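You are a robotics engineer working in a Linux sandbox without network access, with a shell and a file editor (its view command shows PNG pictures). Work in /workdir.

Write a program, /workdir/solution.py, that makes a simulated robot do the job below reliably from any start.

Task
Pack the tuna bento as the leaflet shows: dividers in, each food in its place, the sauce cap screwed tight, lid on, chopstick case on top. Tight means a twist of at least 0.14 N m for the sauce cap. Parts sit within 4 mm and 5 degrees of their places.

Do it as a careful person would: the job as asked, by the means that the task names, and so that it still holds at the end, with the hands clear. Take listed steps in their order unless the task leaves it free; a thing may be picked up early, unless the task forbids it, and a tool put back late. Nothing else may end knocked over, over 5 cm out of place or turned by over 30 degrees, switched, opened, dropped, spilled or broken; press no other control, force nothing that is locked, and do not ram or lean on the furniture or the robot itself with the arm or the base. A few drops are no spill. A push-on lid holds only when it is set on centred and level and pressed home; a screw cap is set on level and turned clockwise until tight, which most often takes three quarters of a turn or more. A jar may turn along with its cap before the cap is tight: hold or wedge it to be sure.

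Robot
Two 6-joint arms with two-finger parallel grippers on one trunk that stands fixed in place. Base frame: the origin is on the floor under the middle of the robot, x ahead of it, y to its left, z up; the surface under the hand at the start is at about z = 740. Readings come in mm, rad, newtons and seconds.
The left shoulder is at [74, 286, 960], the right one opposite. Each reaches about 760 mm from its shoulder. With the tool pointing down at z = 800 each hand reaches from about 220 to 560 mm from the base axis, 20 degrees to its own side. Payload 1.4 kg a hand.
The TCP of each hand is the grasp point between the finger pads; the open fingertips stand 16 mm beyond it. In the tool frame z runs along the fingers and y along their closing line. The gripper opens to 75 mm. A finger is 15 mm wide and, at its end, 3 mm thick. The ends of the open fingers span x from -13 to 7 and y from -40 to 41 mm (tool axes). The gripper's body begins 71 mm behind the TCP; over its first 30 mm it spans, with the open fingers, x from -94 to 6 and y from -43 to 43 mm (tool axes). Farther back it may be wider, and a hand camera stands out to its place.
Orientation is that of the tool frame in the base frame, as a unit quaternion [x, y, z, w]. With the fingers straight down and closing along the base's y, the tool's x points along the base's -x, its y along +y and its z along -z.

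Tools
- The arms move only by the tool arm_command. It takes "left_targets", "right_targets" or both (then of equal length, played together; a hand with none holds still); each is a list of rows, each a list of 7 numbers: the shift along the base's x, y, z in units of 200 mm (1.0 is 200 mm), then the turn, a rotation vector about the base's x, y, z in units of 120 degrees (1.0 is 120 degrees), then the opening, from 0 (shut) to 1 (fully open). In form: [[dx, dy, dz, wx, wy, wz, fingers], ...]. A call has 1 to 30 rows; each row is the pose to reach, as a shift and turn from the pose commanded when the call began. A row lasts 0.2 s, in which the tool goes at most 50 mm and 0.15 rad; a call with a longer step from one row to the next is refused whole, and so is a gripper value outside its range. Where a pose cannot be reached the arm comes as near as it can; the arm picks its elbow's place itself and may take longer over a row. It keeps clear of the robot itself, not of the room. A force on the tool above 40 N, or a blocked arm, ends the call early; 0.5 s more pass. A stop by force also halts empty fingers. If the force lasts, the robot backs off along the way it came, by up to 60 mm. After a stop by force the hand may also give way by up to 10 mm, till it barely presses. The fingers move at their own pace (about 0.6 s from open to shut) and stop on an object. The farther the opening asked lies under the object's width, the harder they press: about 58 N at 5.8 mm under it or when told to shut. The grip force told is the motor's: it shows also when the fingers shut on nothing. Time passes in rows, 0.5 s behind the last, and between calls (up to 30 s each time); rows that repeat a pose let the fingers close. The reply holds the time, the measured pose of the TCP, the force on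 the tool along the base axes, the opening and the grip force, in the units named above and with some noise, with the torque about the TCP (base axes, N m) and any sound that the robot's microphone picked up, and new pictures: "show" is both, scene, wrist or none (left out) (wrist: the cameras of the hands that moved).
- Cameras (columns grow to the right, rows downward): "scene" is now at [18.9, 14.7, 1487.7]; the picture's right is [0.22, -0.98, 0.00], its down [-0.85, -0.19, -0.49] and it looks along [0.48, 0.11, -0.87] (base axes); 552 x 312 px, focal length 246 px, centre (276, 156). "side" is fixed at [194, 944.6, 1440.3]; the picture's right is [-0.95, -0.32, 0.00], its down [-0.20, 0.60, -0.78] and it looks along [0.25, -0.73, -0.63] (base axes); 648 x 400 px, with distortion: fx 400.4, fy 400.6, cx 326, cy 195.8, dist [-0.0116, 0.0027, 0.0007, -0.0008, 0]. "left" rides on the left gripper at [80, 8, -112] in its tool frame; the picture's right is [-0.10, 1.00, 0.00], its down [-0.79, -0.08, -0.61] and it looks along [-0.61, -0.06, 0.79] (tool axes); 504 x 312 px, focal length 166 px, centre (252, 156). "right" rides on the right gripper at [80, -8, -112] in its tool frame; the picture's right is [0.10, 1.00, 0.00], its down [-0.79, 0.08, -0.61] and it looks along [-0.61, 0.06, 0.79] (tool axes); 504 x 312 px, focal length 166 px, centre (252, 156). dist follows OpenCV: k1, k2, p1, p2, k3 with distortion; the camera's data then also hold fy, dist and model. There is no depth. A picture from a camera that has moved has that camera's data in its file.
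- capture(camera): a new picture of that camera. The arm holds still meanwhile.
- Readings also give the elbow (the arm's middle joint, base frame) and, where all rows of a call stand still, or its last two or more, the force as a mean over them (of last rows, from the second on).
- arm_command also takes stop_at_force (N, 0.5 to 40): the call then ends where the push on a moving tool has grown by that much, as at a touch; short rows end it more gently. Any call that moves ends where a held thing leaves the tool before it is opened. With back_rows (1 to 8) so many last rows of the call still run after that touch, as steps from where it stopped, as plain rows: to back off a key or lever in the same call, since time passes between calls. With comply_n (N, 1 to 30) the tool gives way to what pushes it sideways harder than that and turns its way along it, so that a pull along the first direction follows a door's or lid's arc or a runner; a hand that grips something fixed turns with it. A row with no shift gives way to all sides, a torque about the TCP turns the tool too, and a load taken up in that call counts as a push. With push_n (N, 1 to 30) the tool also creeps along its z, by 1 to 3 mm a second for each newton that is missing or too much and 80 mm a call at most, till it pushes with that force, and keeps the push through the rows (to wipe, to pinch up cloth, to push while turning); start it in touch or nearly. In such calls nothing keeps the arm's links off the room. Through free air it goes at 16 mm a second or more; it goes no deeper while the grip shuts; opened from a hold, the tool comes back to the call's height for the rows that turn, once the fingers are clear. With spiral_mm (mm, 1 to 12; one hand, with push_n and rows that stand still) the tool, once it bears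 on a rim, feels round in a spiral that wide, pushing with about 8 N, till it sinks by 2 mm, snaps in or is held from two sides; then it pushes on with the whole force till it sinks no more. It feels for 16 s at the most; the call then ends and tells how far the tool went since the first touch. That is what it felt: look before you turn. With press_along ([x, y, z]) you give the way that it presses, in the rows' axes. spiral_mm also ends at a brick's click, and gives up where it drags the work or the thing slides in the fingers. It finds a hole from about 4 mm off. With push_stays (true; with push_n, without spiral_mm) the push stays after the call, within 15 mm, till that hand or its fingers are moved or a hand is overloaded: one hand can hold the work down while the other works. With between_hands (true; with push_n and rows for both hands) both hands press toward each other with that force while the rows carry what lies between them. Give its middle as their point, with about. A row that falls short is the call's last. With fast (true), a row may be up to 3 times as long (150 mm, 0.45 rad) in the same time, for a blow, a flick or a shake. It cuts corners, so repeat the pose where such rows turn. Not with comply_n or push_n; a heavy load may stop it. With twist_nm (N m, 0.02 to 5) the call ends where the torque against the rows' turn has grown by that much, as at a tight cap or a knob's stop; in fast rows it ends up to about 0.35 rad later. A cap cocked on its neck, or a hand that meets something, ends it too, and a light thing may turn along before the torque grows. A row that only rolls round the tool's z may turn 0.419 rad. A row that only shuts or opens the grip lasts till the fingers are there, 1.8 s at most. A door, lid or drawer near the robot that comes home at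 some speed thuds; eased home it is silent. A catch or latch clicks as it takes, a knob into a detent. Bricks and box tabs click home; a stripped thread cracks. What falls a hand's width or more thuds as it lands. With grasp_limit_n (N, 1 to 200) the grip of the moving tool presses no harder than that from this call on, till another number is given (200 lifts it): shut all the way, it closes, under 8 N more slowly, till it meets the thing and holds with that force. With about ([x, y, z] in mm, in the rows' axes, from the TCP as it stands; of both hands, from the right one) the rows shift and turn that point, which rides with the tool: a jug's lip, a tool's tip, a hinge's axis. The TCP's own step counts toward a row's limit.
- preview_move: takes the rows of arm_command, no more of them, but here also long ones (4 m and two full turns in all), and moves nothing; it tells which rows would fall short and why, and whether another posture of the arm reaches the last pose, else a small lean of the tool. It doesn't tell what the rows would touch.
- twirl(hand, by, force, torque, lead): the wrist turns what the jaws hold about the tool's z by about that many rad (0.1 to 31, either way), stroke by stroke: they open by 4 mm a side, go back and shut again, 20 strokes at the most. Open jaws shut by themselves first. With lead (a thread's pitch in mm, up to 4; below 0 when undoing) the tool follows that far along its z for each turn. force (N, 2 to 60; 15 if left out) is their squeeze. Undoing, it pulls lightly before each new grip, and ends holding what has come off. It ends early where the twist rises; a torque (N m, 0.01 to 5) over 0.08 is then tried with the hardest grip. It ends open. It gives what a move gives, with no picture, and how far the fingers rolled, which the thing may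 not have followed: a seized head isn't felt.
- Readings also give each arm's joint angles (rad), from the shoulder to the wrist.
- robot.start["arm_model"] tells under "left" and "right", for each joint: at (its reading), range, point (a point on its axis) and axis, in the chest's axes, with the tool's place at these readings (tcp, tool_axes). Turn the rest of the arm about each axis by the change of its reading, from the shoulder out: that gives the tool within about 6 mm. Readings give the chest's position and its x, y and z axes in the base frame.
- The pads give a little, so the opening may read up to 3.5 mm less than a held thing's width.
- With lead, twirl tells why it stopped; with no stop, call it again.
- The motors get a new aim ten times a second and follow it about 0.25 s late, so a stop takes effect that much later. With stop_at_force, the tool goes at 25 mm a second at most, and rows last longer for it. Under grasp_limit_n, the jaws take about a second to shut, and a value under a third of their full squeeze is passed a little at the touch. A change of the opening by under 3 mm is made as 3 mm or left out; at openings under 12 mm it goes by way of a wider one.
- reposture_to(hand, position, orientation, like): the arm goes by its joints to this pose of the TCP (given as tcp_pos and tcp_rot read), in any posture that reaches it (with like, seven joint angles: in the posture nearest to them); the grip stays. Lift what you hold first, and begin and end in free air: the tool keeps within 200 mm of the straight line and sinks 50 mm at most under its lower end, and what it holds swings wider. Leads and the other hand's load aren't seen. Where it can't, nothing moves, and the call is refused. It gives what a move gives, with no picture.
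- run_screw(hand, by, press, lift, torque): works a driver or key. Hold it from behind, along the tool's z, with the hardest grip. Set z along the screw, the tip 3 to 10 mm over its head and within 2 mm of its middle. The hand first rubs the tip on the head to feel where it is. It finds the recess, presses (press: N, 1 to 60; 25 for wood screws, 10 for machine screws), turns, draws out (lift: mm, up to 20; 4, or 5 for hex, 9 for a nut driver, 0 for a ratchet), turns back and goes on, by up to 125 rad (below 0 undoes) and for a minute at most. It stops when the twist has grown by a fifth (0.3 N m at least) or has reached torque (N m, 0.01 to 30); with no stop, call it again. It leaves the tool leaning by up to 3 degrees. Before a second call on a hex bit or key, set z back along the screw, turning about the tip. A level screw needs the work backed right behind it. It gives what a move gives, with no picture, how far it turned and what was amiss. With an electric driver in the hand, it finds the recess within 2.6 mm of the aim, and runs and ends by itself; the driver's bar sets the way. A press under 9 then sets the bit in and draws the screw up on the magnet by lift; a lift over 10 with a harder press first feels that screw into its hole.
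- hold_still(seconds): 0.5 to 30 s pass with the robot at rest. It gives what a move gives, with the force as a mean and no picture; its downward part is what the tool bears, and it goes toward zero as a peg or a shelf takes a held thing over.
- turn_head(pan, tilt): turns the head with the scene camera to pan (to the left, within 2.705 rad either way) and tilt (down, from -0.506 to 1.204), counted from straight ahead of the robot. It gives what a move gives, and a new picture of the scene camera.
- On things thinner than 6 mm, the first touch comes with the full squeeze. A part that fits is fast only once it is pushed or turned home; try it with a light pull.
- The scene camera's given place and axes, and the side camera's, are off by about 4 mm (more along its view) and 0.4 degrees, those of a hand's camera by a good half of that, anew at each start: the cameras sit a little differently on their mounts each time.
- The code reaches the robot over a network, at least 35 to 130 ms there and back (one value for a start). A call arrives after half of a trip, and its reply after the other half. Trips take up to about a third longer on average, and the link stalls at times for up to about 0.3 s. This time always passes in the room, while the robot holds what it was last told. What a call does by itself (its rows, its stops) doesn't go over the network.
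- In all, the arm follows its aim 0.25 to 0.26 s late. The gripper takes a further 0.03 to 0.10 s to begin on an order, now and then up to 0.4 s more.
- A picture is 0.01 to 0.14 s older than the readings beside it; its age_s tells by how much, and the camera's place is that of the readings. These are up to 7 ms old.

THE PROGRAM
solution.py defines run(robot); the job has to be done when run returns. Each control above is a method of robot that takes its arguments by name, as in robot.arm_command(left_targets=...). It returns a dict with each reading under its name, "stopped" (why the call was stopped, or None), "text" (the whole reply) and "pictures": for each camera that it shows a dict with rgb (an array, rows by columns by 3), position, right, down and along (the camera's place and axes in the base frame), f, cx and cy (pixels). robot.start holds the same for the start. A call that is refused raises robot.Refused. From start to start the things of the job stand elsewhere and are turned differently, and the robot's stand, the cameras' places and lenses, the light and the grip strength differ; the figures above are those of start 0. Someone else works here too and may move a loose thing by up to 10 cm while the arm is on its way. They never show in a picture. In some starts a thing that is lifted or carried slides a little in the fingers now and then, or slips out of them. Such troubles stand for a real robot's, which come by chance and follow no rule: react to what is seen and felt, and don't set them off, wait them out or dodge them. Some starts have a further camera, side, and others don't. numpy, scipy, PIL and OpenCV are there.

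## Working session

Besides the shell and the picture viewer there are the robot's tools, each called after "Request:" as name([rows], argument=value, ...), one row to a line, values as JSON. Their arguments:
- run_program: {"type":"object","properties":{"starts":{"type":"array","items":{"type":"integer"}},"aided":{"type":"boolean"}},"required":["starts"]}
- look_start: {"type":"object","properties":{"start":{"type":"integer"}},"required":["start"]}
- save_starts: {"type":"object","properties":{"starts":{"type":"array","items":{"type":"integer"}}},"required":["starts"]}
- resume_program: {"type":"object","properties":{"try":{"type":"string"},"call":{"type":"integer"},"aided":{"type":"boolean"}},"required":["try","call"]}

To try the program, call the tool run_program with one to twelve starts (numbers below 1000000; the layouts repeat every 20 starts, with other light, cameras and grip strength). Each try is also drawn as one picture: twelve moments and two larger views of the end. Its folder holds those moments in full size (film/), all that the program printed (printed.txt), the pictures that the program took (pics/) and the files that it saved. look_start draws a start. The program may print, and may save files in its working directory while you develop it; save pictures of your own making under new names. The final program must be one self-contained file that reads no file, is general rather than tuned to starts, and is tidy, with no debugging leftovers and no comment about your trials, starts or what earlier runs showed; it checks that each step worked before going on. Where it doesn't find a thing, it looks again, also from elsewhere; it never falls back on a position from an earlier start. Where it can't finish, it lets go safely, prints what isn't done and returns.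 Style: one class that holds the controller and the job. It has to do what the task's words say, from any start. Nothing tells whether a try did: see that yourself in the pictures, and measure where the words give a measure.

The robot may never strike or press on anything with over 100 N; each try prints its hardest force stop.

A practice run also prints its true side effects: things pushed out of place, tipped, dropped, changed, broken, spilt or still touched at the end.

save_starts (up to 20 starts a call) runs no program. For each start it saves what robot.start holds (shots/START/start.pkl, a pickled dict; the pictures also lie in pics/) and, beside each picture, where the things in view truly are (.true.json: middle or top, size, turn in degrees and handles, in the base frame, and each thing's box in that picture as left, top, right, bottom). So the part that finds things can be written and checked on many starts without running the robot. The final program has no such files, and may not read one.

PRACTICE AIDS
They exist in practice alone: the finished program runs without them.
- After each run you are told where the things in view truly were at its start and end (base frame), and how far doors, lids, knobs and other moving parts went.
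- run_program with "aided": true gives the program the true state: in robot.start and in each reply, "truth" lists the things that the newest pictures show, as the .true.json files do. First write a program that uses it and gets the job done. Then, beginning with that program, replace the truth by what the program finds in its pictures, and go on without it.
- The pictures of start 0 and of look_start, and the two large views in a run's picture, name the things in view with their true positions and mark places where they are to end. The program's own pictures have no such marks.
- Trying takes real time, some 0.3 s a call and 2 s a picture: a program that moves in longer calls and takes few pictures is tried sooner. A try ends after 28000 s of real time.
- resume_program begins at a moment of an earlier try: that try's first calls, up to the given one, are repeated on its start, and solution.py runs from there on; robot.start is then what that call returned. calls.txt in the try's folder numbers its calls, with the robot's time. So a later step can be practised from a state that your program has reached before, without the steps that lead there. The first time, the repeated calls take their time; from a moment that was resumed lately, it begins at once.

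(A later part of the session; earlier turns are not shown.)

View /workdir/tmp/all0.png

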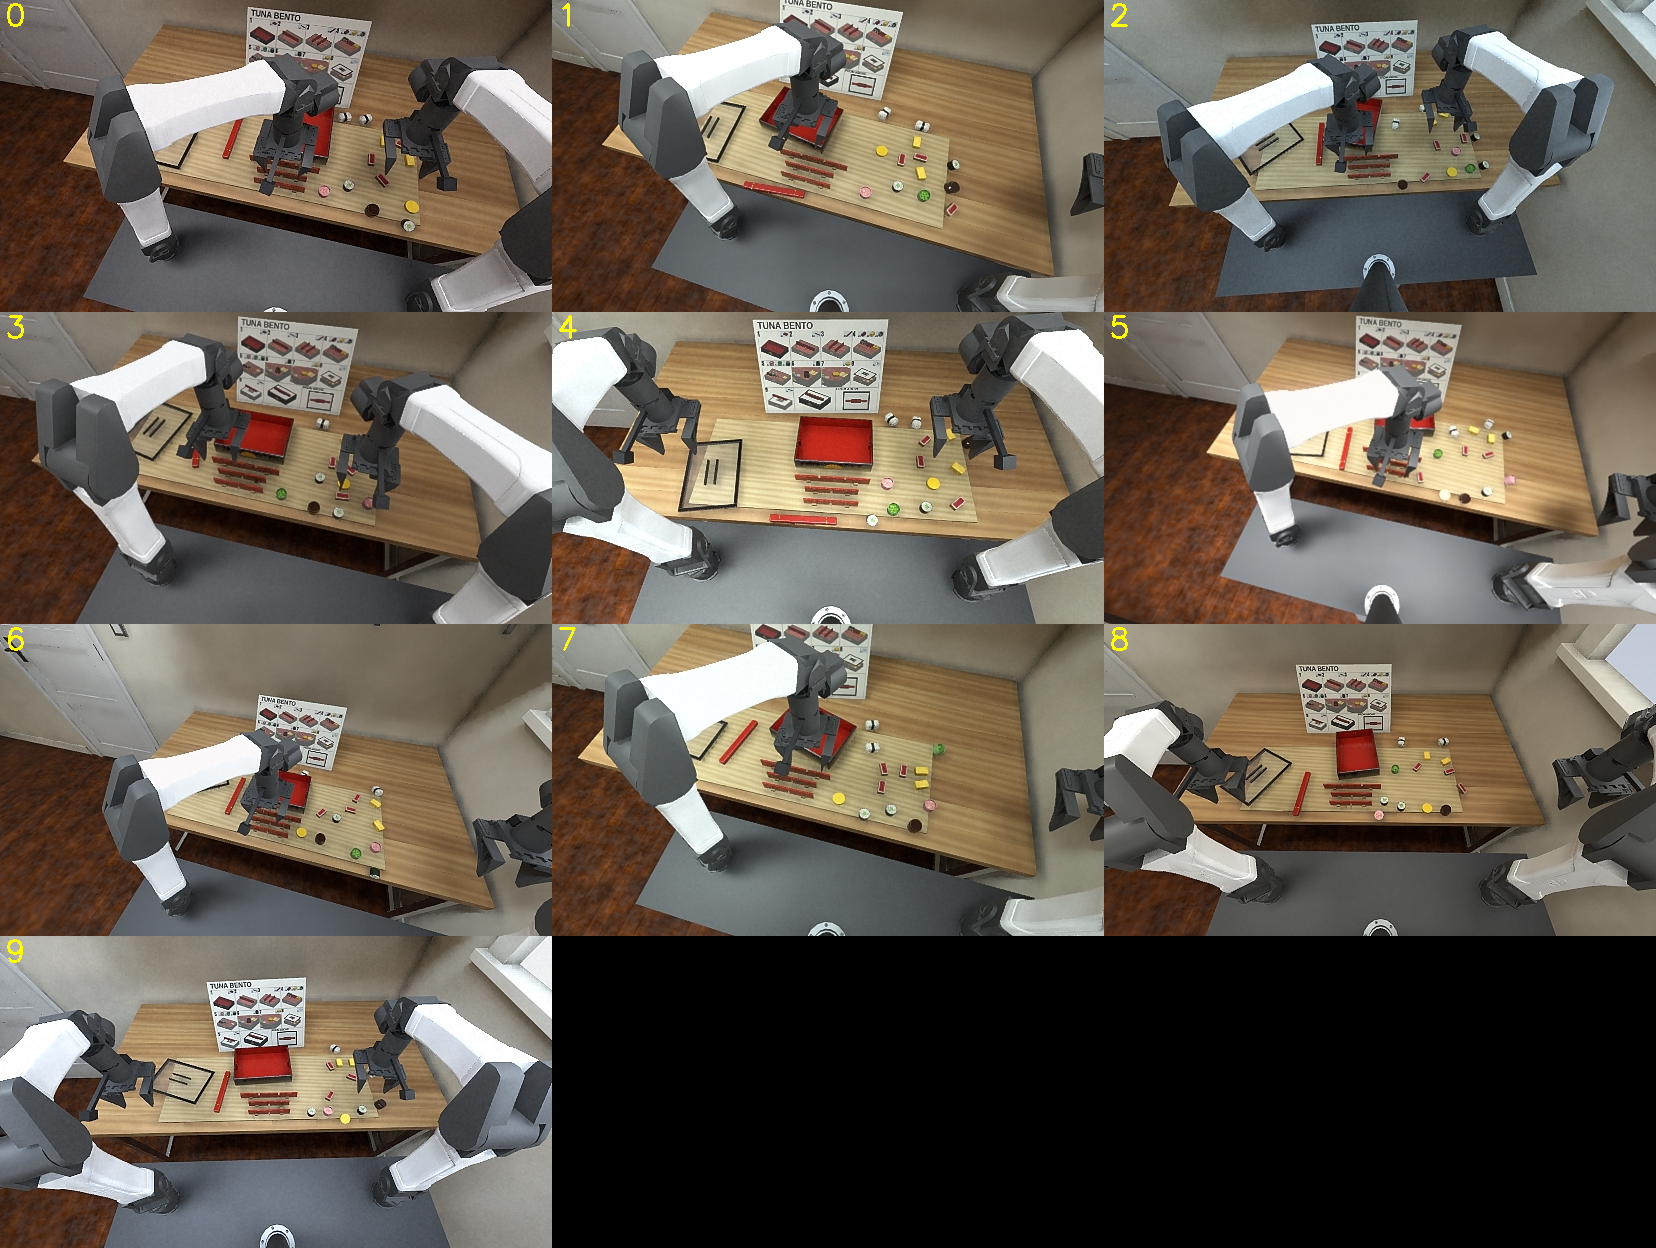

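View /workdir/tmp/all10.png

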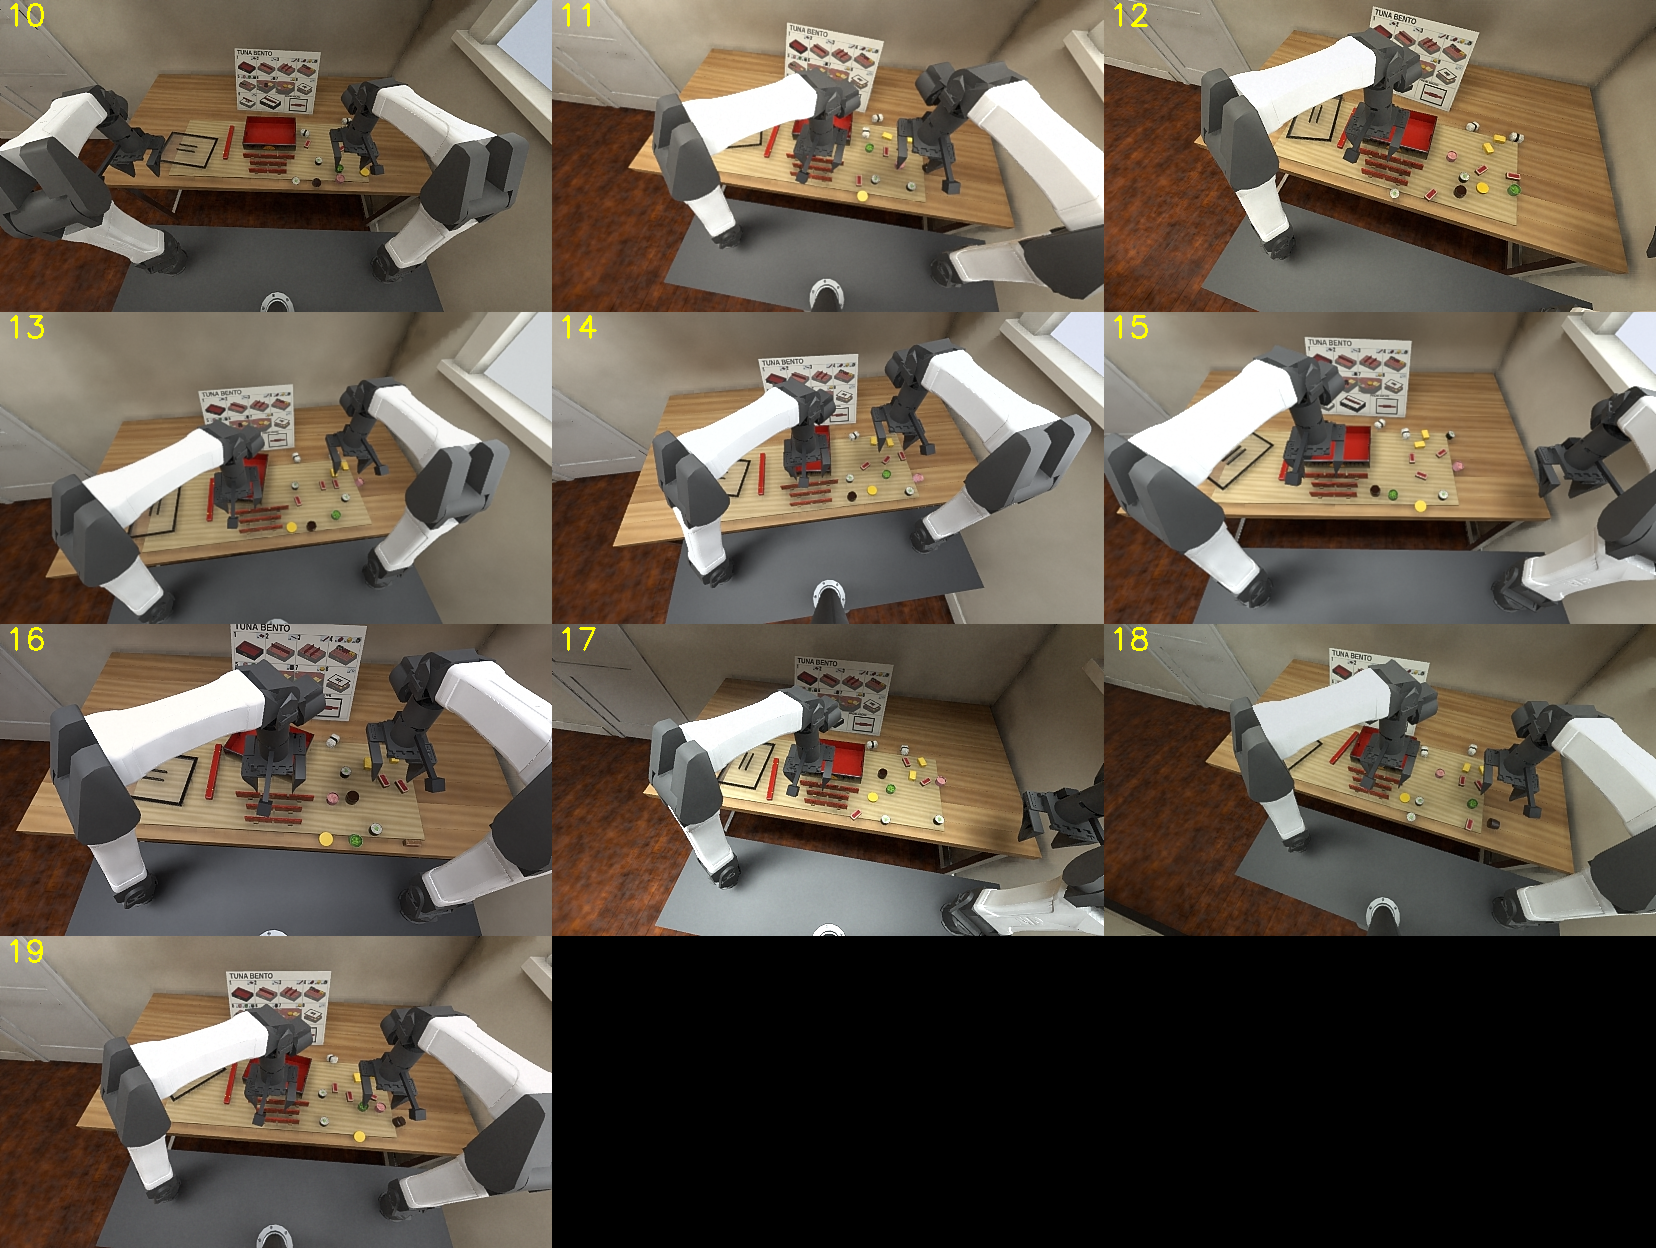

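```bash
cd /workdir; cat > kin.py <<'E'
import numpy as np
from scipy.spatial.transform import Rotation as Rot
def rv(v): return Rot.from_rotvec(v).as_matrix()
def Rz(a): return rv([0,0,a])
def Ry(a): return rv([0,a,0])
def Rx(a): return rv([a,0,0])
DOWN=np.diag([-1.,1,-1])
IDX=[0,1,3,4,5,6]
class Arm:
    def __init__(s,start,hand):
        m=start['arm_model'][hand]
        C=np.array(start['chest axes']).T; c=np.array(start['chest position'])
        s.at=np.array(m['at'])[IDX]; s.rng=np.array(m['range'])[IDX]
        s.pt=np.array(m['point'])[IDX]@C.T+c
        ax=np.array(m['axis'])[IDX]@C.T; s.ax=ax/np.linalg.norm(ax,axis=1)[:,None]
        s.tcp=C@m['tcp']+c
        s.R=Rot.from_matrix(C@np.array(m['tool_axes']).T).as_matrix()
    def fk(s,q,full=False):
        R=np.eye(3);t=np.zeros(3);P=[];A=[]
        for i in range(6):
            P.append(R@s.pt[i]+t);A.append(R@s.ax[i])
            r=rv(s.ax[i]*(q[i]-s.at[i]))
            t=t+R@(s.pt[i]-r@s.pt[i]);R=R@r
        p=R@s.tcp+t
        return (p,R@s.R,np.array(P),np.array(A)) if full else (p,R@s.R)
    def ik(s,p,R,q0=None,it=60):
        q=np.array(s.at if q0 is None else q0,float)
        for _ in range(it):
            pp,RR,P,A=s.fk(q,True)
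            e=np.r_[p-pp,200*Rot.from_matrix(R@RR.T).as_rotvec()]
            if np.linalg.norm(e)<0.05:break
            J=np.vstack([np.cross(A,pp-P).T,200*A.T])
            d=np.linalg.solve(J.T@J+30*np.eye(6),J.T@e)
            q=np.clip(q+d*min(1,0.4/np.abs(d).max()),s.rng[:,0],s.rng[:,1])
        return q,np.linalg.norm(e)
def ray(pic,u,v):
    return np.array(pic['along'])+(u-pic['cx'])/pic['f']*np.array(pic['right'])+(v-pic['cy'])/pic['f']*np.array(pic['down'])
def onz(pic,u,v,z):
    d=ray(pic,u,v);p=np.array(pic['position']);return p+d*(z-p[2])/d[2]
def proj(pic,P):
    d=np.array(P)-pic['position'];z=d@pic['along']
    return np.stack([pic['cx']+pic['f']*(d@pic['right'])/z,pic['cy']+pic['f']*(d@pic['down'])/z],-1)
E
python3 -c "
from kin import *
import pickle
s=pickle.load(open('shots/4/start.pkl','rb'))
for h in ['left','right']:
  a=Arm(s,h)
  p,R,P,A=a.fk(np.array([0,0,np.pi/2,np.pi/2,np.pi/2,0]),True)
  np.set_printoptions(precision=3,suppress=True)
  print(p,R,P,A,sep='\n')
sc=s['pictures']['scene']
print(sc['position'])
for uv in [(762-552,412-312),(885-552,412-312)]: print(onz(sc,*uv,742))
for uv in [(753-552,319-312),(887-552,319-312)]: print(onz(sc,*uv,1000),onz(sc,*uv,980))
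for k in range(20):
  s=pickle.load(open(f'shots/{k}/start.pkl','rb')); print(k,s['pictures']['scene']['position'],s['pictures']['scene']['f'],s['pictures']['side']['position'])
"

```

```text
[ 281.003  299.82  1043.727]
[[-1.  0. -0.]
 [ 0.  1. -0.]
 [ 0. -0. -1.]]
[[  59.96   299.888  919.1  ]
 [  79.98   299.905  960.   ]
 [  79.976  299.86  1224.04 ]
 [ 324.974  299.804 1284.012]
 [ 364.451  299.832 1209.957]
 [ 325.015  299.832 1174.693]]
[[ 0.  0. -1.]
 [ 0.  1.  0.]
 [ 0.  1. -0.]
 [ 0.  1.  0.]
 [ 1. -0. -0.]
 [ 0.  0.  1.]]
[ 280.87  -300.14  1043.759]
[[-1.  0.  0.]
 [ 0.  1.  0.]
 [-0.  0. -1.]]
[[  59.84  -300.112  919.1  ]
 [  79.884 -300.082  960.   ]
 [  79.824 -300.128 1223.962]
 [ 324.813 -300.13  1283.97 ]
 [ 364.364 -300.212 1210.06 ]
 [ 324.839 -300.124 1174.669]]
[[ 0.  0.  1.]
 [ 0.  1.  0.]
 [ 0.  1. -0.]
 [ 0.  1. -0.]
 [-1.  0. -0.]
 [ 0.  0. -1.]]
[  17.7    4.5 1485.2]
[617.223 296.741 742.   ]
[ 649.732 -167.221  742.   ]
[ 774.624  294.242 1000.   ] [805.824 306.186 980.   ]
[ 804.103 -126.478 1000.   ] [ 836.518 -131.877  980.   ]
0 [  18.9   14.7 1487.7] 245.9 [ 194.   944.6 1440.3]
1 [  15.3   18.  1485.3] 241.9 [ 607.1 1246.3 1677. ]
2 [  15.3   -3.5 1483.1] 197.9 [ 477.9  816.6 1592.1]
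3 [  20.6   15.4 1489.6] 252.5 [ 583.2 1076.3 1456.4]
4 [  17.7    4.5 1485.2] 249.5 [-188.4  473.4 1673.5]
5 [  16.3   14.4 1485.3] 212.1 [ 153.6 -534.1 1732. ]
6 [  28.8   19.5 1500.4] 203.7 [  68.7  926.3 1438.7]
7 [  15.1   16.1 1484.6] 253.1 [ 508.1 1034.1 1597.2]
8 [  23.4    0.8 1490.8] 202.8 [ 146.  -491.6 1784.9]
9 [  22.5   -2.2 1489.9] 200.6 [ -83.8  678.8 2058. ]
10 [  24.2    2.4 1491.7] 190.0 [ 280.7  674.1 1730.1]
11 [  19.    10.3 1487.1] 203.5 [ 170.9  783.  1631.6]
12 [  20.1   20.7 1490.6] 234.3 [ 195.9  907.8 1429.7]
13 [  26.6   -9.1 1495. ] 193.3 [ 644.   810.9 1459.2]
14 [  18.9   -8.9 1486.8] 189.5 [ 205.6  923.1 1440.9]
15 [  23.4    1.3 1490.6] 227.0 [ 279.  1001.1 1521.1]
16 [  18.9    3.4 1486.3] 258.4 [ 625.   597.3 1742.5]
17 [  22.1   11.7 1490.3] 213.5 [ 202.9 -529.9 1718.3]
18 [  16.2   19.5 1486.5] 201.2 [ -98.   937.5 1413.9]
19 [  20.7    5.  1488.1] 210.1 [ 572.1  805.8 1561.9]
```

```bash
cd /workdir; cat > ctl.py <<'E'
import numpy as np, pickle
from kin import *
class Ctl:
    def __init__(s,robot):
        s.r=robot; s.last=robot.start
        s.cmd={h:(np.array(s.last[h+'_tcp_pos']),Rot.from_quat(s.last[h+'_tcp_rot']).as_matrix()) for h in('left','right')}
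        s.open={h:s.last[h+'_width']/75 for h in('left','right')}
        s.log=[]
    def pose(s,h): return np.array(s.last[h+'_tcp_pos']),Rot.from_quat(s.last[h+'_tcp_rot']).as_matrix()
    def keep(s,tag,r):
        s.last=r; s.log.append((tag,dict(r),dict(s.cmd)))
        return r
    def move(s,h,p=None,R=None,o=None,step=40,ast=0.14,hold=0,**kw):
        p0,R0=s.cmd[h]; p=p0 if p is None else np.array(p,float); R=R0 if R is None else R
        o=s.open[h] if o is None else o
        w=Rot.from_matrix(R@R0.T).as_rotvec(); d=p-p0
        n=max(1,int(np.ceil(max(np.linalg.norm(d)/step,np.linalg.norm(w)/ast))))
        fr=[(i+1)/n for i in range(n)]+[1]*hold
        done=0
        while fr:
            part,fr=fr[:30],fr[30:]
            rows=[[*(d*(f-done)/200),*(w*(f-done)/np.radians(120)),min(1,o)] for f in part]
            r=s.r.arm_command(**{h+'_targets':[[float(x) for x in row] for row in rows]},**kw)
            done=part[-1]
            s.cmd[h]=(p0+d*done,rv(w*done)@R0); s.open[h]=o
            s.keep('move '+h,r)
            if r['stopped']:
                print('STOP',r['stopped']); s.cmd[h]=s.pose(h); break
        return r
    def cap(s,c,tag=''):
        r=s.r.capture(camera=c); s.keep('cap '+c+' '+tag,r); return r['pictures'][c]
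    def save(s): pickle.dump(s.log,open('log.pkl','wb'))
E
cat > solution.py <<'E'
import os,sys,time
print(os.getcwd(),os.listdir('.'),os.path.exists('/workdir/kin.py'),os.cpu_count())
sys.path.insert(0,'/workdir')
from ctl import *
def run(robot):
    c=Ctl(robot)
    print([m for m in dir(robot) if not m.startswith('_')])
    print(robot.start.keys()); print(robot.start.get('truth'))
    n=np.array([-0.85,0,0.53]); up=np.array([0.53,0,0.85])
    for h,ys in(('left',(230,120)),('right',(10,-100))):
        home=c.cmd[h]
        for y in ys:
            for t in (250,160,70):
                tgt=np.array([630,y,742])+up*t
                R=Ry(-np.radians(45))@DOWN
                cam=tgt+n*175
                p=cam-R@[80,0,-112]
                t0=time.time()
                r=c.move(h,p,R,1)
                t1=time.time()
                c.cap(h)
                print(h,p.round(),r[h+'_tcp_pos'],t1-t0,time.time()-t1)
        print(r['text'])
        c.move(h,c.cmd[h][0]+[-100,0,80])
        c.move(h,*home)
    c.save()
E
```

```text
(no output)
```

Request:
run_program(starts=[4], aided=true)

```text
start 4: the program ran to its end; ended at 26 s after 28 calls; force stops 0; side effects: none; picture: runs/003_start4/film.png
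truly, at the start (base frame, mm): bento box middle [470.0, 20.0, 777.0], turned -90.0 degrees; long divider middle [343.0, 20.0, 767.0], turned -90.0 degrees; bento lid middle [344.0, 408.0, 761.0], turned 9.0 degrees; short divider middle [305.0, 20.0, 767.0], turned -90.0 degrees; short divider middle [267.0, 20.0, 767.0], turned -90.0 degrees; rice ball middle [601.0, -179.0, 754.0], turned 128.0 degrees; omelette slice middle [410.0, -382.0, 761.0], turned -42.0 degrees; cucumber roll middle [224.0, -105.0, 757.0], turned -155.0 degrees; rice ball middle [589.0, -266.0, 760.0], turned 82.0 degrees; omelette slice middle [541.0, -374.0, 761.0], turned 114.0 degrees; cucumber roll middle [271.0, -264.0, 762.0], turned 25.0 degrees; seared tuna slice middle [292.0, -363.0, 758.0], turned 40.0 degrees; seared tuna slice middle [430.0, -265.0, 758.0], turned -90.0 degrees; seared tuna slice middle [514.0, -289.0, 758.0], turned 47.0 degrees; bean cup middle [258.0, -167.0, 763.0], turned 153.0 degrees; ginger cup middle [340.0, -152.0, 763.0], turned 27.0 degrees
truly, at the end (base frame, mm): bento box middle [470.0, 20.0, 777.0], turned -90.0 degrees; long divider middle [343.0, 20.0, 767.0], turned -90.0 degrees; bento lid middle [344.0, 408.0, 761.0], turned 9.0 degrees; short divider middle [305.0, 20.0, 767.0], turned -90.0 degrees; short divider middle [267.0, 20.0, 767.0], turned -90.0 degrees; rice ball middle [601.0, -179.0, 754.0], turned 128.0 degrees; omelette slice middle [410.0, -382.0, 761.0], turned -42.0 degrees; cucumber roll middle [224.0, -105.0, 757.0], turned -155.0 degrees; rice ball middle [589.0, -266.0, 760.0], turned 82.0 degrees; omelette slice middle [541.0, -374.0, 761.0], turned 114.0 degrees; cucumber roll middle [271.0, -264.0, 762.0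], turned 25.0 degrees; seared tuna slice middle [292.0, -363.0, 758.0], turned 40.0 degrees; seared tuna slice middle [430.0, -265.0, 758.0], turned -90.0 degrees; seared tuna slice middle [514.0, -289.0, 758.0], turned 47.0 degrees; bean cup middle [258.0, -167.0, 763.0], turned 153.0 degrees; ginger cup middle [340.0, -152.0, 763.0], turned 27.0 degrees
[702. 230. 948.] [533.5, 287.2, 916.6] 0.6145997047424316 0.34703731536865234
left [654. 230. 872.] [485.0, 288.4, 839.5] 0.6218674182891846 0.5012152194976807
left [ 750.  120. 1025.] [594.7, 182.0, 1007.8] 0.8912532329559326 0.40250515937805176
left [702. 120. 948.] [527.4, 188.3, 907.9] 0.6067185401916504 0.2855513095855713
left [654. 120. 872.] [477.7, 189.5, 826.7] 0.6185688972473145 0.32154417037963867
t: 9.5
left_tcp_pos: [477.7, 189.5, 826.7]
left_tcp_rot: [0.004, 0.977, 0.005, 0.211]
left_ft_force: [6.4, -0.3, -1.5]
left_torque: [0.0, 0.08, -0.09]
left_width: 75.1
left_grip_force: 0.2
left_joint angles: [0.281, 0.538, 0.0, 1.78, 0.415, 1.695, 0.248]
left_elbow: [209.2, 257.1, 1187.0]
right_tcp_pos: [310.7, -245.0, 1014.6]
right_tcp_rot: [-0.004, 1.0, 0.003, 0.001]
right_ft_force: [0.3, -0.8, -0.4]
right_torque: [-0.03, 0.02, 0.04]
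right_width: 75.1
right_grip_force: 0.0
right_joint angles: [0.183, 0.108, 0.0, 1.573, 1.457, 1.567, 0.176]
right_elbow: [107.9, -290.9, 1222.0]
left joints allow a turn about the tool's z of: [2.443, -1.745]
chest position: [-0.1, -0.1, 960.0]
chest axes: [[1.0, 0.0, 0.0], [0.0, 1.0, 0.0], [0.0, 0.0, 1.0]]
head pan, tilt: [0.07, 1.098]
right [ 750.   10. 1025.] [512.6, -126.9, 1026.1] 1.1621193885803223 0.3909153938293457
right [702.  10. 948.] [454.9, -131.3, 931.6] 0.6623897552490234 0.34131503105163574
right [654.  10. 872.] [405.5, -132.5, 854.3] 0.651158332824707 0.34011340141296387
right [ 750. -100. 1025.] [520.2, -238.2, 1026.2] 1.0137765407562256 0.42063045501708984
right [ 702. -100.  948.] [454.5, -242.8, 933.5] 0.7207472324371338 0.3363981246948242
right [ 654. -100.  872.] [405.4, -243.7, 857.0] 0.6222772598266602 0.32478904724121094
t: 22.9
left_tcp_pos: [138.4, 448.8, 942.7]
left_tcp_rot: [-0.01, 0.99, -0.007, -0.142]
left_ft_force: [-1.7, -3.7, -1.8]
left_torque: [-0.01, -0.06, 0.06]
left_width: 75.1
left_grip_force: 0.2
left_joint angles: [-0.738, -0.084, 0.0, 2.138, 1.311, 1.749, -0.696]
left_elbow: [58.9, 298.9, 1222.7]
right_tcp_pos: [405.4, -243.7, 857.0]
right_tcp_rot: [-0.006, 0.989, -0.008, 0.149]
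right_ft_force: [5.1, -0.1, -0.9]
right_torque: [0.02, 0.06, 0.05]
right_width: 75.1
right_grip_force: 0.1
right_joint angles: [0.173, 0.295, 0.0, 1.981, 0.572, 1.634, 0.152]
right_elbow: [155.1, -283.0, 1213.1]
right joints allow a turn about the tool's z of: [1.92, -2.269]
chest position: [-0.1, -0.1, 960.0]
chest axes: [[1.0, 0.0, 0.0], [0.0, 1.0, 0.0], [0.0, 0.0, 1.0]]
head pan, tilt: [0.07, 1.098]
```

```bash
cd /workdir; ls runs/003_start4 runs/003_start4/pics | head -40; head -c 1500 runs/003_start4/printed.txt; echo; grep -n "^left \[" runs/003_start4/printed.txt | head -3; cat runs/003_start4/calls.txt | cut -c1-250 | head -8; python3 -c "
import pickle
L=pickle.load(open('runs/003_start4/log.pkl','rb'))
print(L[0][1]['text']); print(L[0][1].keys()); print(L[0][1]['stopped'])
print([t['name'] for t in L[1][1]['truth']] if isinstance(L[1][1]['truth'],list) else L[1][1]['truth'])
"
```

```text
runs/003_start4:
calls.txt
film
film.png
log.pkl
pics
printed.txt
solution.py

runs/003_start4/pics:
000_left.json
000_left.png
000_right.json
000_right.png
000_scene.json
000_scene.png
000_side.json
000_side.png
002_left.json
002_left.png
004_left.json
004_left.png
006_left.json
006_left.png
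009_left.json
009_left.png
011_left.json
011_left.png
013_left.json
013_left.png
018_right.json
018_right.png
020_right.json
020_right.png
022_right.json
022_right.png
025_right.json
025_right.png
027_right.json
027_right.png
/workdir/runs/003_start4 ['.link', 'solution.py', 'printed.txt', 'pics'] True 2
['Refused', 'start']
dict_keys(['stopped', 'text', 't', 'left_tcp_pos', 'left_tcp_rot', 'left_ft_force', 'left_torque', 'left_width', 'left_grip_force', 'left_joint angles', 'left_elbow', 'right_tcp_pos', 'right_tcp_rot', 'right_ft_force', 'right_torque', 'right_width', 'right_grip_force', 'right_joint angles', 'right_elbow', 'chest position', 'chest axes', 'head pan, tilt', 'truth', 'pictures', 'arm_model'])
[{'name': 'bento box', 'centre': [470.0, 20.0, 777.0], 'size': [247.0, 176.0, 55.0], 'yaw': -90.0, 'tilt': 0, 'foot_top_z': [750.0, 805.0]}, {'name': 'long divider', 'centre': [343.0, 20.0, 767.0], 'size': [235.0, 5.0, 34.0], 'yaw': -90.0, 'tilt': 0, 'foot_top_z': [750.0, 784.0]}, {'name': 'bento lid', 'centre': [344.0, 408.0, 761.0], 'size': [247.0, 176.0, 22.0], 'yaw': 9.0, 'tilt': 0, 'foot_top_z': [750.0, 772.0]}, {'name': 'short divider', 'centre': [305.0, 20.0, 767.0], 'size': [164.0, 5.0, 34.0], 'yaw': -90.0, 'tilt': 0, 'foot_top_z': [750.0, 784.0]}, {'name': 'short divider', 'centre': [267.0, 20.0, 767.0], 'size': [164.0, 5.0, 34.0], 'yaw': -90.0, 'tilt': 0, 'foot_top_z': [750.0, 784.0]}, {'name': 'rice ball', 'centre': [601.0, -179.0, 754.0], 'size': [31.0, 48.0, 29.0], 'yaw': 128.0, 'tilt': 0, 'foot_top_z': [740.0, 769.0]}, {'name': 'omelette slice', 'centre': [410.0, -382.0, 761.0], 'size': [26.0, 42.0, 22.0], 'yaw': -42.0, 'tilt': 0, 'foot_top_z': [750.0, 772.0]}, {'name': 'cucumbe
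5:left [ 750.  230. 1025.] [596.5, 285.6, 1011.0] 1.1507959365844727 0.6349050998687744
6:left [702. 230. 948.] [533.5, 287.2, 916.6] 0.6145997047424316 0.34703731536865234
7:left [654. 230. 872.] [485.0, 288.4, 839.5] 0.6218674182891846 0.5012152194976807
1 2.2 s arm_command
2 2.3 s capture
3 3.5 s arm_command
4 3.6 s capture
5 4.9 s arm_command
6 5.0 s capture
7 6.8 s arm_command
8 6.9 s capture
t: 2.2
left_tcp_pos: [596.5, 285.6, 1011.0]
left_tcp_rot: [0.005, 0.965, -0.006, 0.263]
left_ft_force: [-2.1, 0.8, -1.1]
left_torque: [-0.05, -0.1, -0.11]
left_width: 75.1
left_grip_force: 0.0
left_joint angles: [0.024, 0.949, 0.0, 0.333, 1.326, 1.569, 0.014]
left_elbow: [295.0, 293.9, 1113.9]
left hand out of reach, approached as far as the arm can: row 8 (row 8: the arm can't take that pose from this posture; short by 8.0 mm and 0.017 rad)
right_tcp_pos: [310.7, -245.0, 1014.5]
right_tcp_rot: [-0.004, 1.0, 0.003, 0.001]
right_ft_force: [-0.5, 0.0, -0.5]
right_torque: [-0.03, 0.0, -0.02]
right_width: 75.1
right_grip_force: 0.1
right_joint angles: [0.183, 0.108, 0.0, 1.573, 1.457, 1.567, 0.176]
right_elbow: [107.9, -290.9, 1222.0]
left joints allow a turn about the tool's z of: [2.094, -2.094]
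chest position: [-0.1, -0.1, 960.0]
chest axes: [[1.0, -0.0001, 0.0], [0.0001, 1.0, 0.0], [0.0, 0.0, 1.0]]
head pan, tilt: [0.07, 1.098]
dict_keys(['stopped', 'text', 't', 'left_tcp_pos', 'left_tcp_rot', 'left_ft_force', 'left_torque', 'left_width', 'left_grip_force', 'left_joint angles', 'left_elbow', 'left hand out of reach, approached as far as the arm can', 'right_tcp_pos', 'right_tcp_rot', 'right_ft_force', 'right_torque', 'right_width', 'right_grip_force', 'right_joint angles', 'right_elbow', "left joints allow a turn about the tool's z of", 'chest position', 'chest axes', 'head pan, tilt', 'truth', 'pictures'])
None
['bento box', 'long divider', 'bento lid', 'short divider', 'short divider', 'rice ball', 'omelette slice', 'cucumber roll', 'rice ball', 'omelette slice', 'cucumber roll', 'seared tuna slice', 'seared tuna slice', 'seared tuna slice', 'bean cup', 'ginger cup']
```

View /workdir/runs/003_start4/film.png

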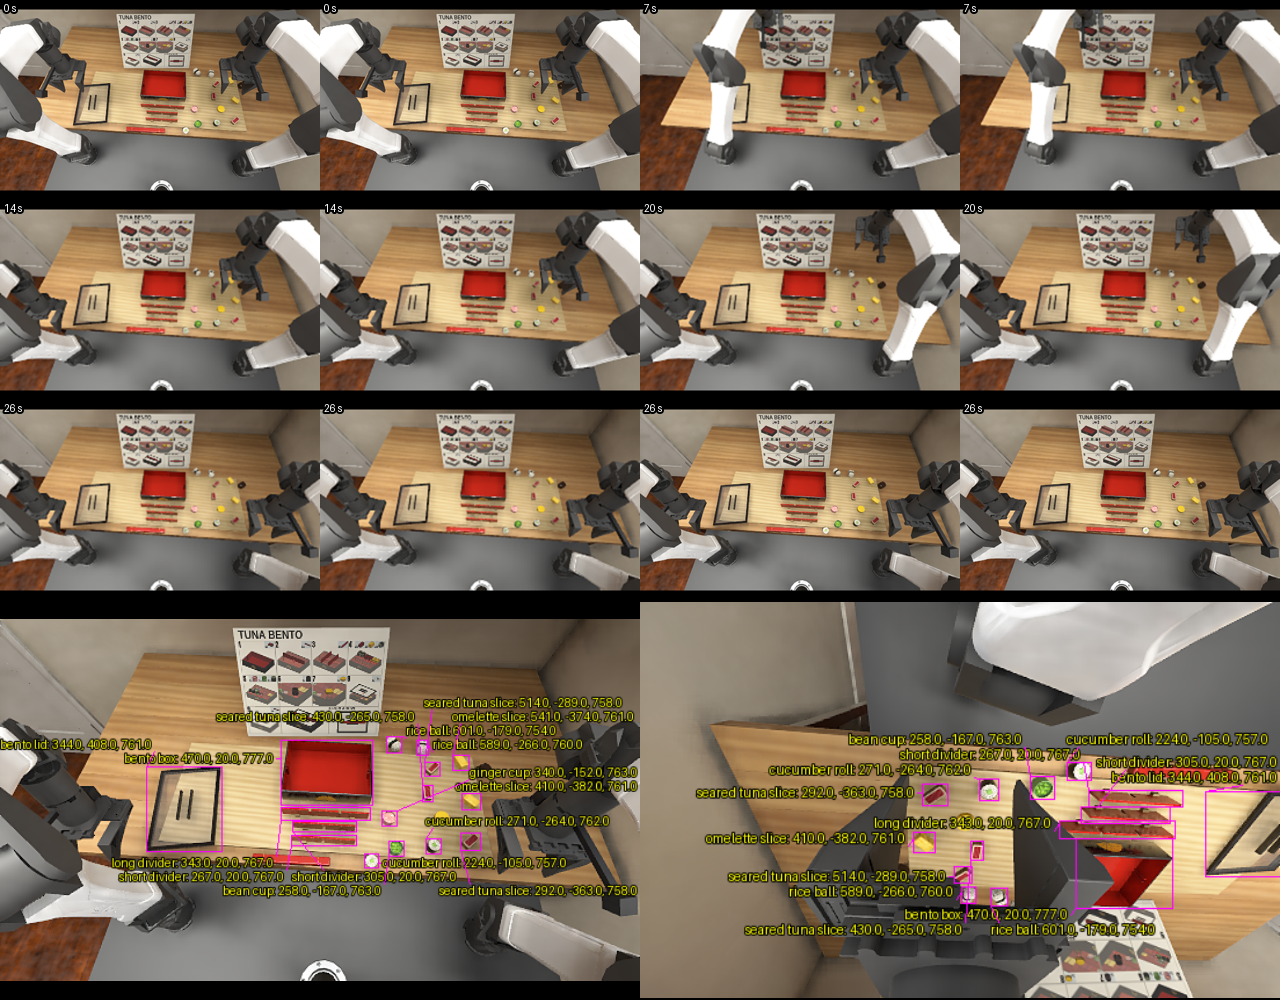

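```bash
cd /workdir; python3 - <<'E'
import cv2,numpy as np
a=cv2.imread('shots/4/pics/000_scene.png')[0:130,180:360]; b=cv2.imread('shots/4/pics/000_side.png')
a=cv2.resize(a,None,fx=5,fy=5,interpolation=cv2.INTER_CUBIC)
o=np.zeros((650,900+648,3),np.uint8);o[:,:900]=a;o[:400,900:]=b
cv2.imwrite('tmp/a.png',o)
E
```

```text
(no output)
```

View /workdir/tmp/a.png

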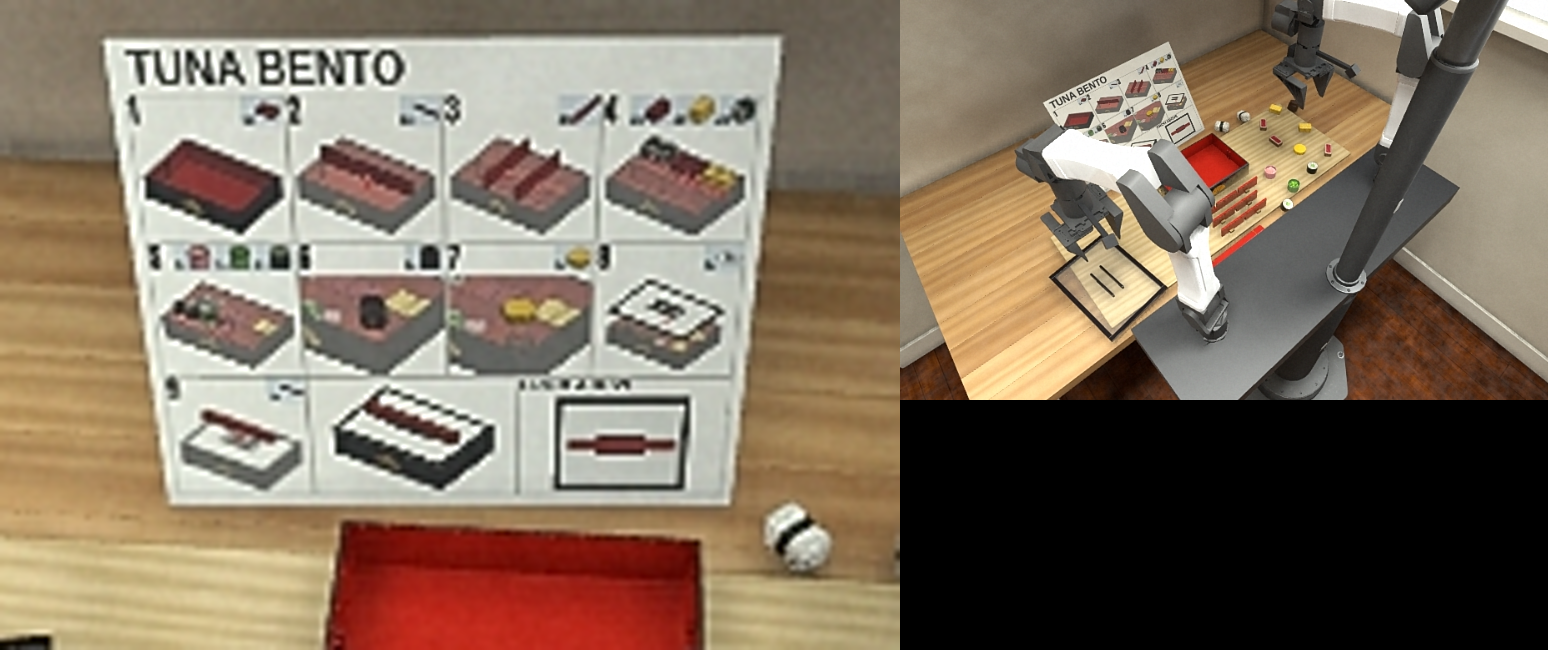

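```bash
cd /workdir; cat > tmp/plan_leaf.py <<'E'
import sys; sys.path.insert(0,'/workdir')
from kin import *
import pickle
np.set_printoptions(precision=1,suppress=True)
s=pickle.load(open('shots/4/start.pkl','rb'))
sc,sd=s['pictures']['scene'],s['pictures']['side']
def tri(obs):
    A=np.zeros((3,3));b=np.zeros(3)
    for p,u,v in obs:
        d=ray(p,u,v);d/=np.linalg.norm(d);M=np.eye(3)-np.outer(d,d);A+=M;b+=M@p['position']
    return np.linalg.solve(A,b)
TL=tri([(sc,180+104/5,38/5),(sd,143,101)]);TR=tri([(sc,180+782/5,37/5),(sd,269,42)]);BR=tri([(sc,180+731/5,505/5),(sd,302,132)])
BL=onz(sc,180+168/5,505/5,BR[2])
print(TL,TR,BL,BR)
E
python3 tmp/plan_leaf.py
```

```text
[ 760.7  290.2 1006.4] [ 785.1 -127.6 1005.4] [649.8 299.2 696.6] [ 676.2 -150.2  696.6]
```

```bash
cd /workdir; cat >> tmp/plan_leaf.py <<'E'
BL=onz(sc,180+168/5,505/5,742);BR=onz(sc,180+731/5,505/5,742)
print(BL,BR)
ex=(TR-TL+BR-BL);ex/=np.linalg.norm(ex); ey=(BL-TL+BR-TR);ey-=ex*(ex@ey);ey/=np.linalg.norm(ey); n=np.cross(ey,ex); O=(TL+TR+BL+BR)/4-ex*210-ey*148
print(n,O)
from scipy.optimize import minimize
G=np.array([[x,y,16] for x in(-13,7) for y in(-4,4)]+[[x,y,z] for x in(-94,6) for y in(-50,50) for z in(-71,-101)]+[[80+x,y,-112+z] for x in(-20,20) for y in(-28,28) for z in(-20,20)])
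def camof(h,p,R):
    sg=1 if h=='left' else -1
    return dict(position=p+R@[80,8*sg,-112],right=R@[-0.1*sg,0.995,0],down=R@[-0.79,-0.08*sg,-0.61],along=R@[-0.61,-0.06*sg,0.79],f=166.2,cx=252,cy=156)
def cost(q,h,a,c,hw,hh,show=False):
    p,R,P,A=a.fk(q,True); cam=camof(h,p,R)
    g=G@R.T+p
    pen=np.maximum(0,28-(g-O)@n).sum()+np.maximum(0,70-(P[3:]-O)@n).sum()+np.maximum(0,835-g[:,2]).sum()+np.maximum(0,880-P[3:,2]).sum()
    pen+=100*(np.maximum(0,a.rng[:,0]+0.15-q).sum()+np.maximum(0,q-a.rng[:,1]+0.15).sum())+100*max(0,0.3-q[2])
    pts=np.array([O+ex*(c[0]+i*hw)+ey*(c[1]+j*hh) for i in(-1,0,1) for j in(-1,0,1)])
    z=(pts-cam['position'])@cam['along']
    if z.min()<10: return 1e4-z.min()
    uv=proj(cam,pts)
    pen+=(np.maximum(0,12-uv).sum()+np.maximum(0,uv-[492,300]).sum())*0.5
    pen+=np.maximum(0,np.minimum(np.minimum(uv[:,0]-110,390-uv[:,0]),uv[:,1]-120)).sum()*0.5
    J=np.stack([proj(cam,pts+ex)-uv,proj(cam,pts+ey)-uv],-1); sv=np.linalg.svd(J,compute_uv=False)[:,1]
    if show: print(h,c,'px/mm',sv.min().round(2),sv.mean().round(2),'pen',round(pen,1),p,uv[4]); return p,R
    return pen*0.05-sv.mean()
rng=np.random.default_rng(0); out=[]
panels={1:(62,90),2:(160,90),3:(258,90),4:(356,90),5:(62,172),6:(160,172),7:(258,172),8:(356,172),9:(62,252),10:(185,252),11:(335,252)}
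for k,c in panels.items():
    best=None
    h='left' if c[0]<210 else 'right'
    a=Arm(s,h)
    for t in range(8):
        q0=np.array([0.3,0.7,1.2,0,1.57,0])+rng.normal(size=6)*[.2,.2,.3,.4,.5,.8]
        r=minimize(cost,q0,args=(h,a,c,46,36),method='Nelder-Mead',options=dict(maxfev=900))
        if best is None or r.fun<best.fun: best=r
    p,R=cost(best.x,h,a,c,46,36,True); out.append((k,h,best.x,p,R))
pickle.dump((out,O,ex,ey,n),open('tmp/leafposes.pkl','wb'))
E
time python3 tmp/plan_leaf.py
```

```text
[ 760.7  290.2 1006.4] [ 785.1 -127.6 1005.4] [649.8 299.2 696.6] [ 676.2 -150.2  696.6]
[613.4 282.3 742. ] [ 643.1 -141.5  742. ]
[-0.9 -0.1  0.5] [ 758.3  289.9 1003.9]
left (62, 90) px/mm 0.81 1.25 pen 0.0 [663.2 272.  994. ] [144.6  78.3]
left (160, 90) px/mm 0.57 1.2 pen 0.0 [613.2 103.1 967.8] [396.1  89.6]
right (258, 90) px/mm 0.56 1.1 pen 0.0 [605.5  42.4 961.3] [111.   76.8]
right (356, 90) px/mm 0.69 1.16 pen 0.0 [679.8 -24.5 974. ] [168.   83.9]
left (62, 172) px/mm 0.94 1.16 pen 0.0 [646.4 167.3 961.5] [382.4  85.1]
left (160, 172) px/mm 0.87 1.2 pen 0.0 [660.  194.7 922.9] [142.   80.1]
right (258, 172) px/mm 0.63 1.14 pen 0.0 [605.6  24.9 938.1] [125.5  81.7]
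right (356, 172) px/mm 0.63 1.26 pen 0.0 [625.3 -61.  927.5] [136.7  76.4]
left (62, 252) px/mm 1.03 1.24 pen 0.0 [633.3 132.8 866.2] [381.   74.5]
left (185, 252) px/mm 0.93 1.01 pen 0.0 [689.3  94.3 962.7] [422.4  72. ]
right (335, 252) px/mm 0.86 1.08 pen 0.0 [661.7 -71.9 948.8] [431.4  95.7]
real	0m13.242s
user	0m11.768s
sys	0m0.067s
```

```bash
cd /workdir; cat >> ctl.py <<'E'
    def q(s,h): return np.array(s.last[h+'_joint angles'])[IDX]
    def arm(s,h):
        if not hasattr(s,'arms'): s.arms={k:Arm(s.r.start,k) for k in('left','right')}
        return s.arms[h]
    def path(s,h,poses,o=None,**kw):
        o=s.open[h] if o is None else o
        while poses:
            part,poses=poses[:30],poses[30:]
            p0,R0=s.cmd[h]
            rows=[[*((p-p0)/200),*(Rot.from_matrix(R@R0.T).as_rotvec()/np.radians(120)),min(1,o)] for p,R in part]
            r=s.r.arm_command(**{h+'_targets':[[float(x) for x in row] for row in rows]},**kw)
            s.cmd[h]=part[-1]; s.open[h]=o
            s.keep('path '+h,r)
            bad=[k for k in r if 'out of reach' in k]
            if r['stopped'] or bad:
                print('STOP',r['stopped'],[r[k] for k in bad]); s.cmd[h]=s.pose(h); break
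        return r
    def movej(s,h,q1,o=None,**kw):
        a=s.arm(h); q0,_=a.ik(*s.cmd[h],s.q(h))
        n=2
        while True:
            ps=[a.fk(q0+(q1-q0)*i/n) for i in range(n+1)]
            if all(np.linalg.norm(b[0]-c[0])<42 and Rot.from_matrix(b[1]@c[1].T).magnitude()<0.135 for b,c in zip(ps,ps[1:])): break
            n+=1
        return s.path(h,ps[1:],o,**kw)
E
cat > solution.py <<'E'
import os,sys,time
sys.path.insert(0,'/workdir')
from ctl import *
def run(robot):
    c=Ctl(robot)
    out,O,ex,ey,n=pickle.load(open('/workdir/tmp/leafposes.pkl','rb'))
    rng=np.random.default_rng(0)
    for h in('left','right'):
        a=c.arm(h); qh=c.q(h)
        for k,hh,q,p,R in out:
            if hh!=h: continue
            qb,e=a.ik(p+n*70,R,q)
            c.movej(h,qb,0)
            c.movej(h,q,0)
            for j in range({4:10,5:12,6:10,7:10,8:10}.get(k,4)):
                c.cap(h,f'panel{k}')
                qq,e=a.ik(p+ex*rng.uniform(-14,14)+ey*rng.uniform(-12,12)+n*rng.uniform(0,3),rv(rng.normal(size=3)*0.03)@R,q)
                c.movej(h,qq)
            c.movej(h,qb)
        c.movej(h,qh)
    c.save()
E
```

```text
(no output)
```

Request:
run_program(starts=[4])

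```text
start 4: the program crashed; ended at 4 s after 3 calls; force stops 0; side effects: none; picture: runs/004_start4/film.png
truly, at the start (base frame, mm): bento box middle [470.0, 20.0, 777.0], turned -90.0 degrees; long divider middle [343.0, 20.0, 767.0], turned -90.0 degrees; bento lid middle [344.0, 408.0, 761.0], turned 9.0 degrees; short divider middle [305.0, 20.0, 767.0], turned -90.0 degrees; short divider middle [267.0, 20.0, 767.0], turned -90.0 degrees; rice ball middle [601.0, -179.0, 754.0], turned 128.0 degrees; omelette slice middle [410.0, -382.0, 761.0], turned -42.0 degrees; cucumber roll middle [224.0, -105.0, 757.0], turned -155.0 degrees; rice ball middle [589.0, -266.0, 760.0], turned 82.0 degrees; omelette slice middle [541.0, -374.0, 761.0], turned 114.0 degrees; cucumber roll middle [271.0, -264.0, 762.0], turned 25.0 degrees; seared tuna slice middle [292.0, -363.0, 758.0], turned 40.0 degrees; seared tuna slice middle [430.0, -265.0, 758.0], turned -90.0 degrees; seared tuna slice middle [514.0, -289.0, 758.0], turned 47.0 degrees; bean cup middle [258.0, -167.0, 763.0], turned 153.0 degrees; ginger cup middle [340.0, -152.0, 763.0], turned 27.0 degrees
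truly, at the end (base frame, mm): bento box middle [470.0, 20.0, 777.0], turned -90.0 degrees; long divider middle [343.0, 20.0, 767.0], turned -90.0 degrees; bento lid middle [344.0, 408.0, 761.0], turned 9.0 degrees; short divider middle [305.0, 20.0, 767.0], turned -90.0 degrees; short divider middle [267.0, 20.0, 767.0], turned -90.0 degrees; rice ball middle [601.0, -179.0, 754.0], turned 128.0 degrees; omelette slice middle [410.0, -382.0, 761.0], turned -42.0 degrees; cucumber roll middle [224.0, -105.0, 757.0], turned -155.0 degrees; rice ball middle [589.0, -266.0, 760.0], turned 82.0 degrees; omelette slice middle [541.0, -374.0, 761.0], turned 114.0 degrees; cucumber roll middle [271.0, -264.0, 762.0], turned 25.0 degrees; seared tuna slice middle [292.0, -363.0, 758.0], turned 40.0 degrees; seared tuna slice middle [430.0, -265.0, 758.0], turned -90.0 degrees; seared tuna slice middle [514.0, -289.0, 758.0], turned 47.0 degrees; bean cup middle [258.0, -167.0, 763.0], turned 153.0 degrees; ginger cup middle [340.0, -152.0, 763.0], turned 27.0 degrees
Traceback (most recent call last):
  File "solution.py", line 18, in run
    c.movej(h,qq)
    ~~~~~~~^^^^^^
  File "/workdir/ctl.py", line 51, in movej
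    a=s.arm(h); q0,_=a.ik(*s.cmd[h],s.q(h))
                                    ~~~^^^
  File "/workdir/ctl.py", line 33, in q
    def q(s,h): return np.array(s.last[h+'_joint angles'])[IDX]
                                ~~~~~~^^^^^^^^^^^^^^^^^^^
KeyError: 'left_joint angles'
```

```bash
cd /workdir; sed -i 's/s.last=r; s.log.append((tag,dict(r),dict(s.cmd)))/s.last={**s.last,**r}; s.log.append((tag,dict(s.last),dict(s.cmd)))/' ctl.py
```

```text
(no output)
```

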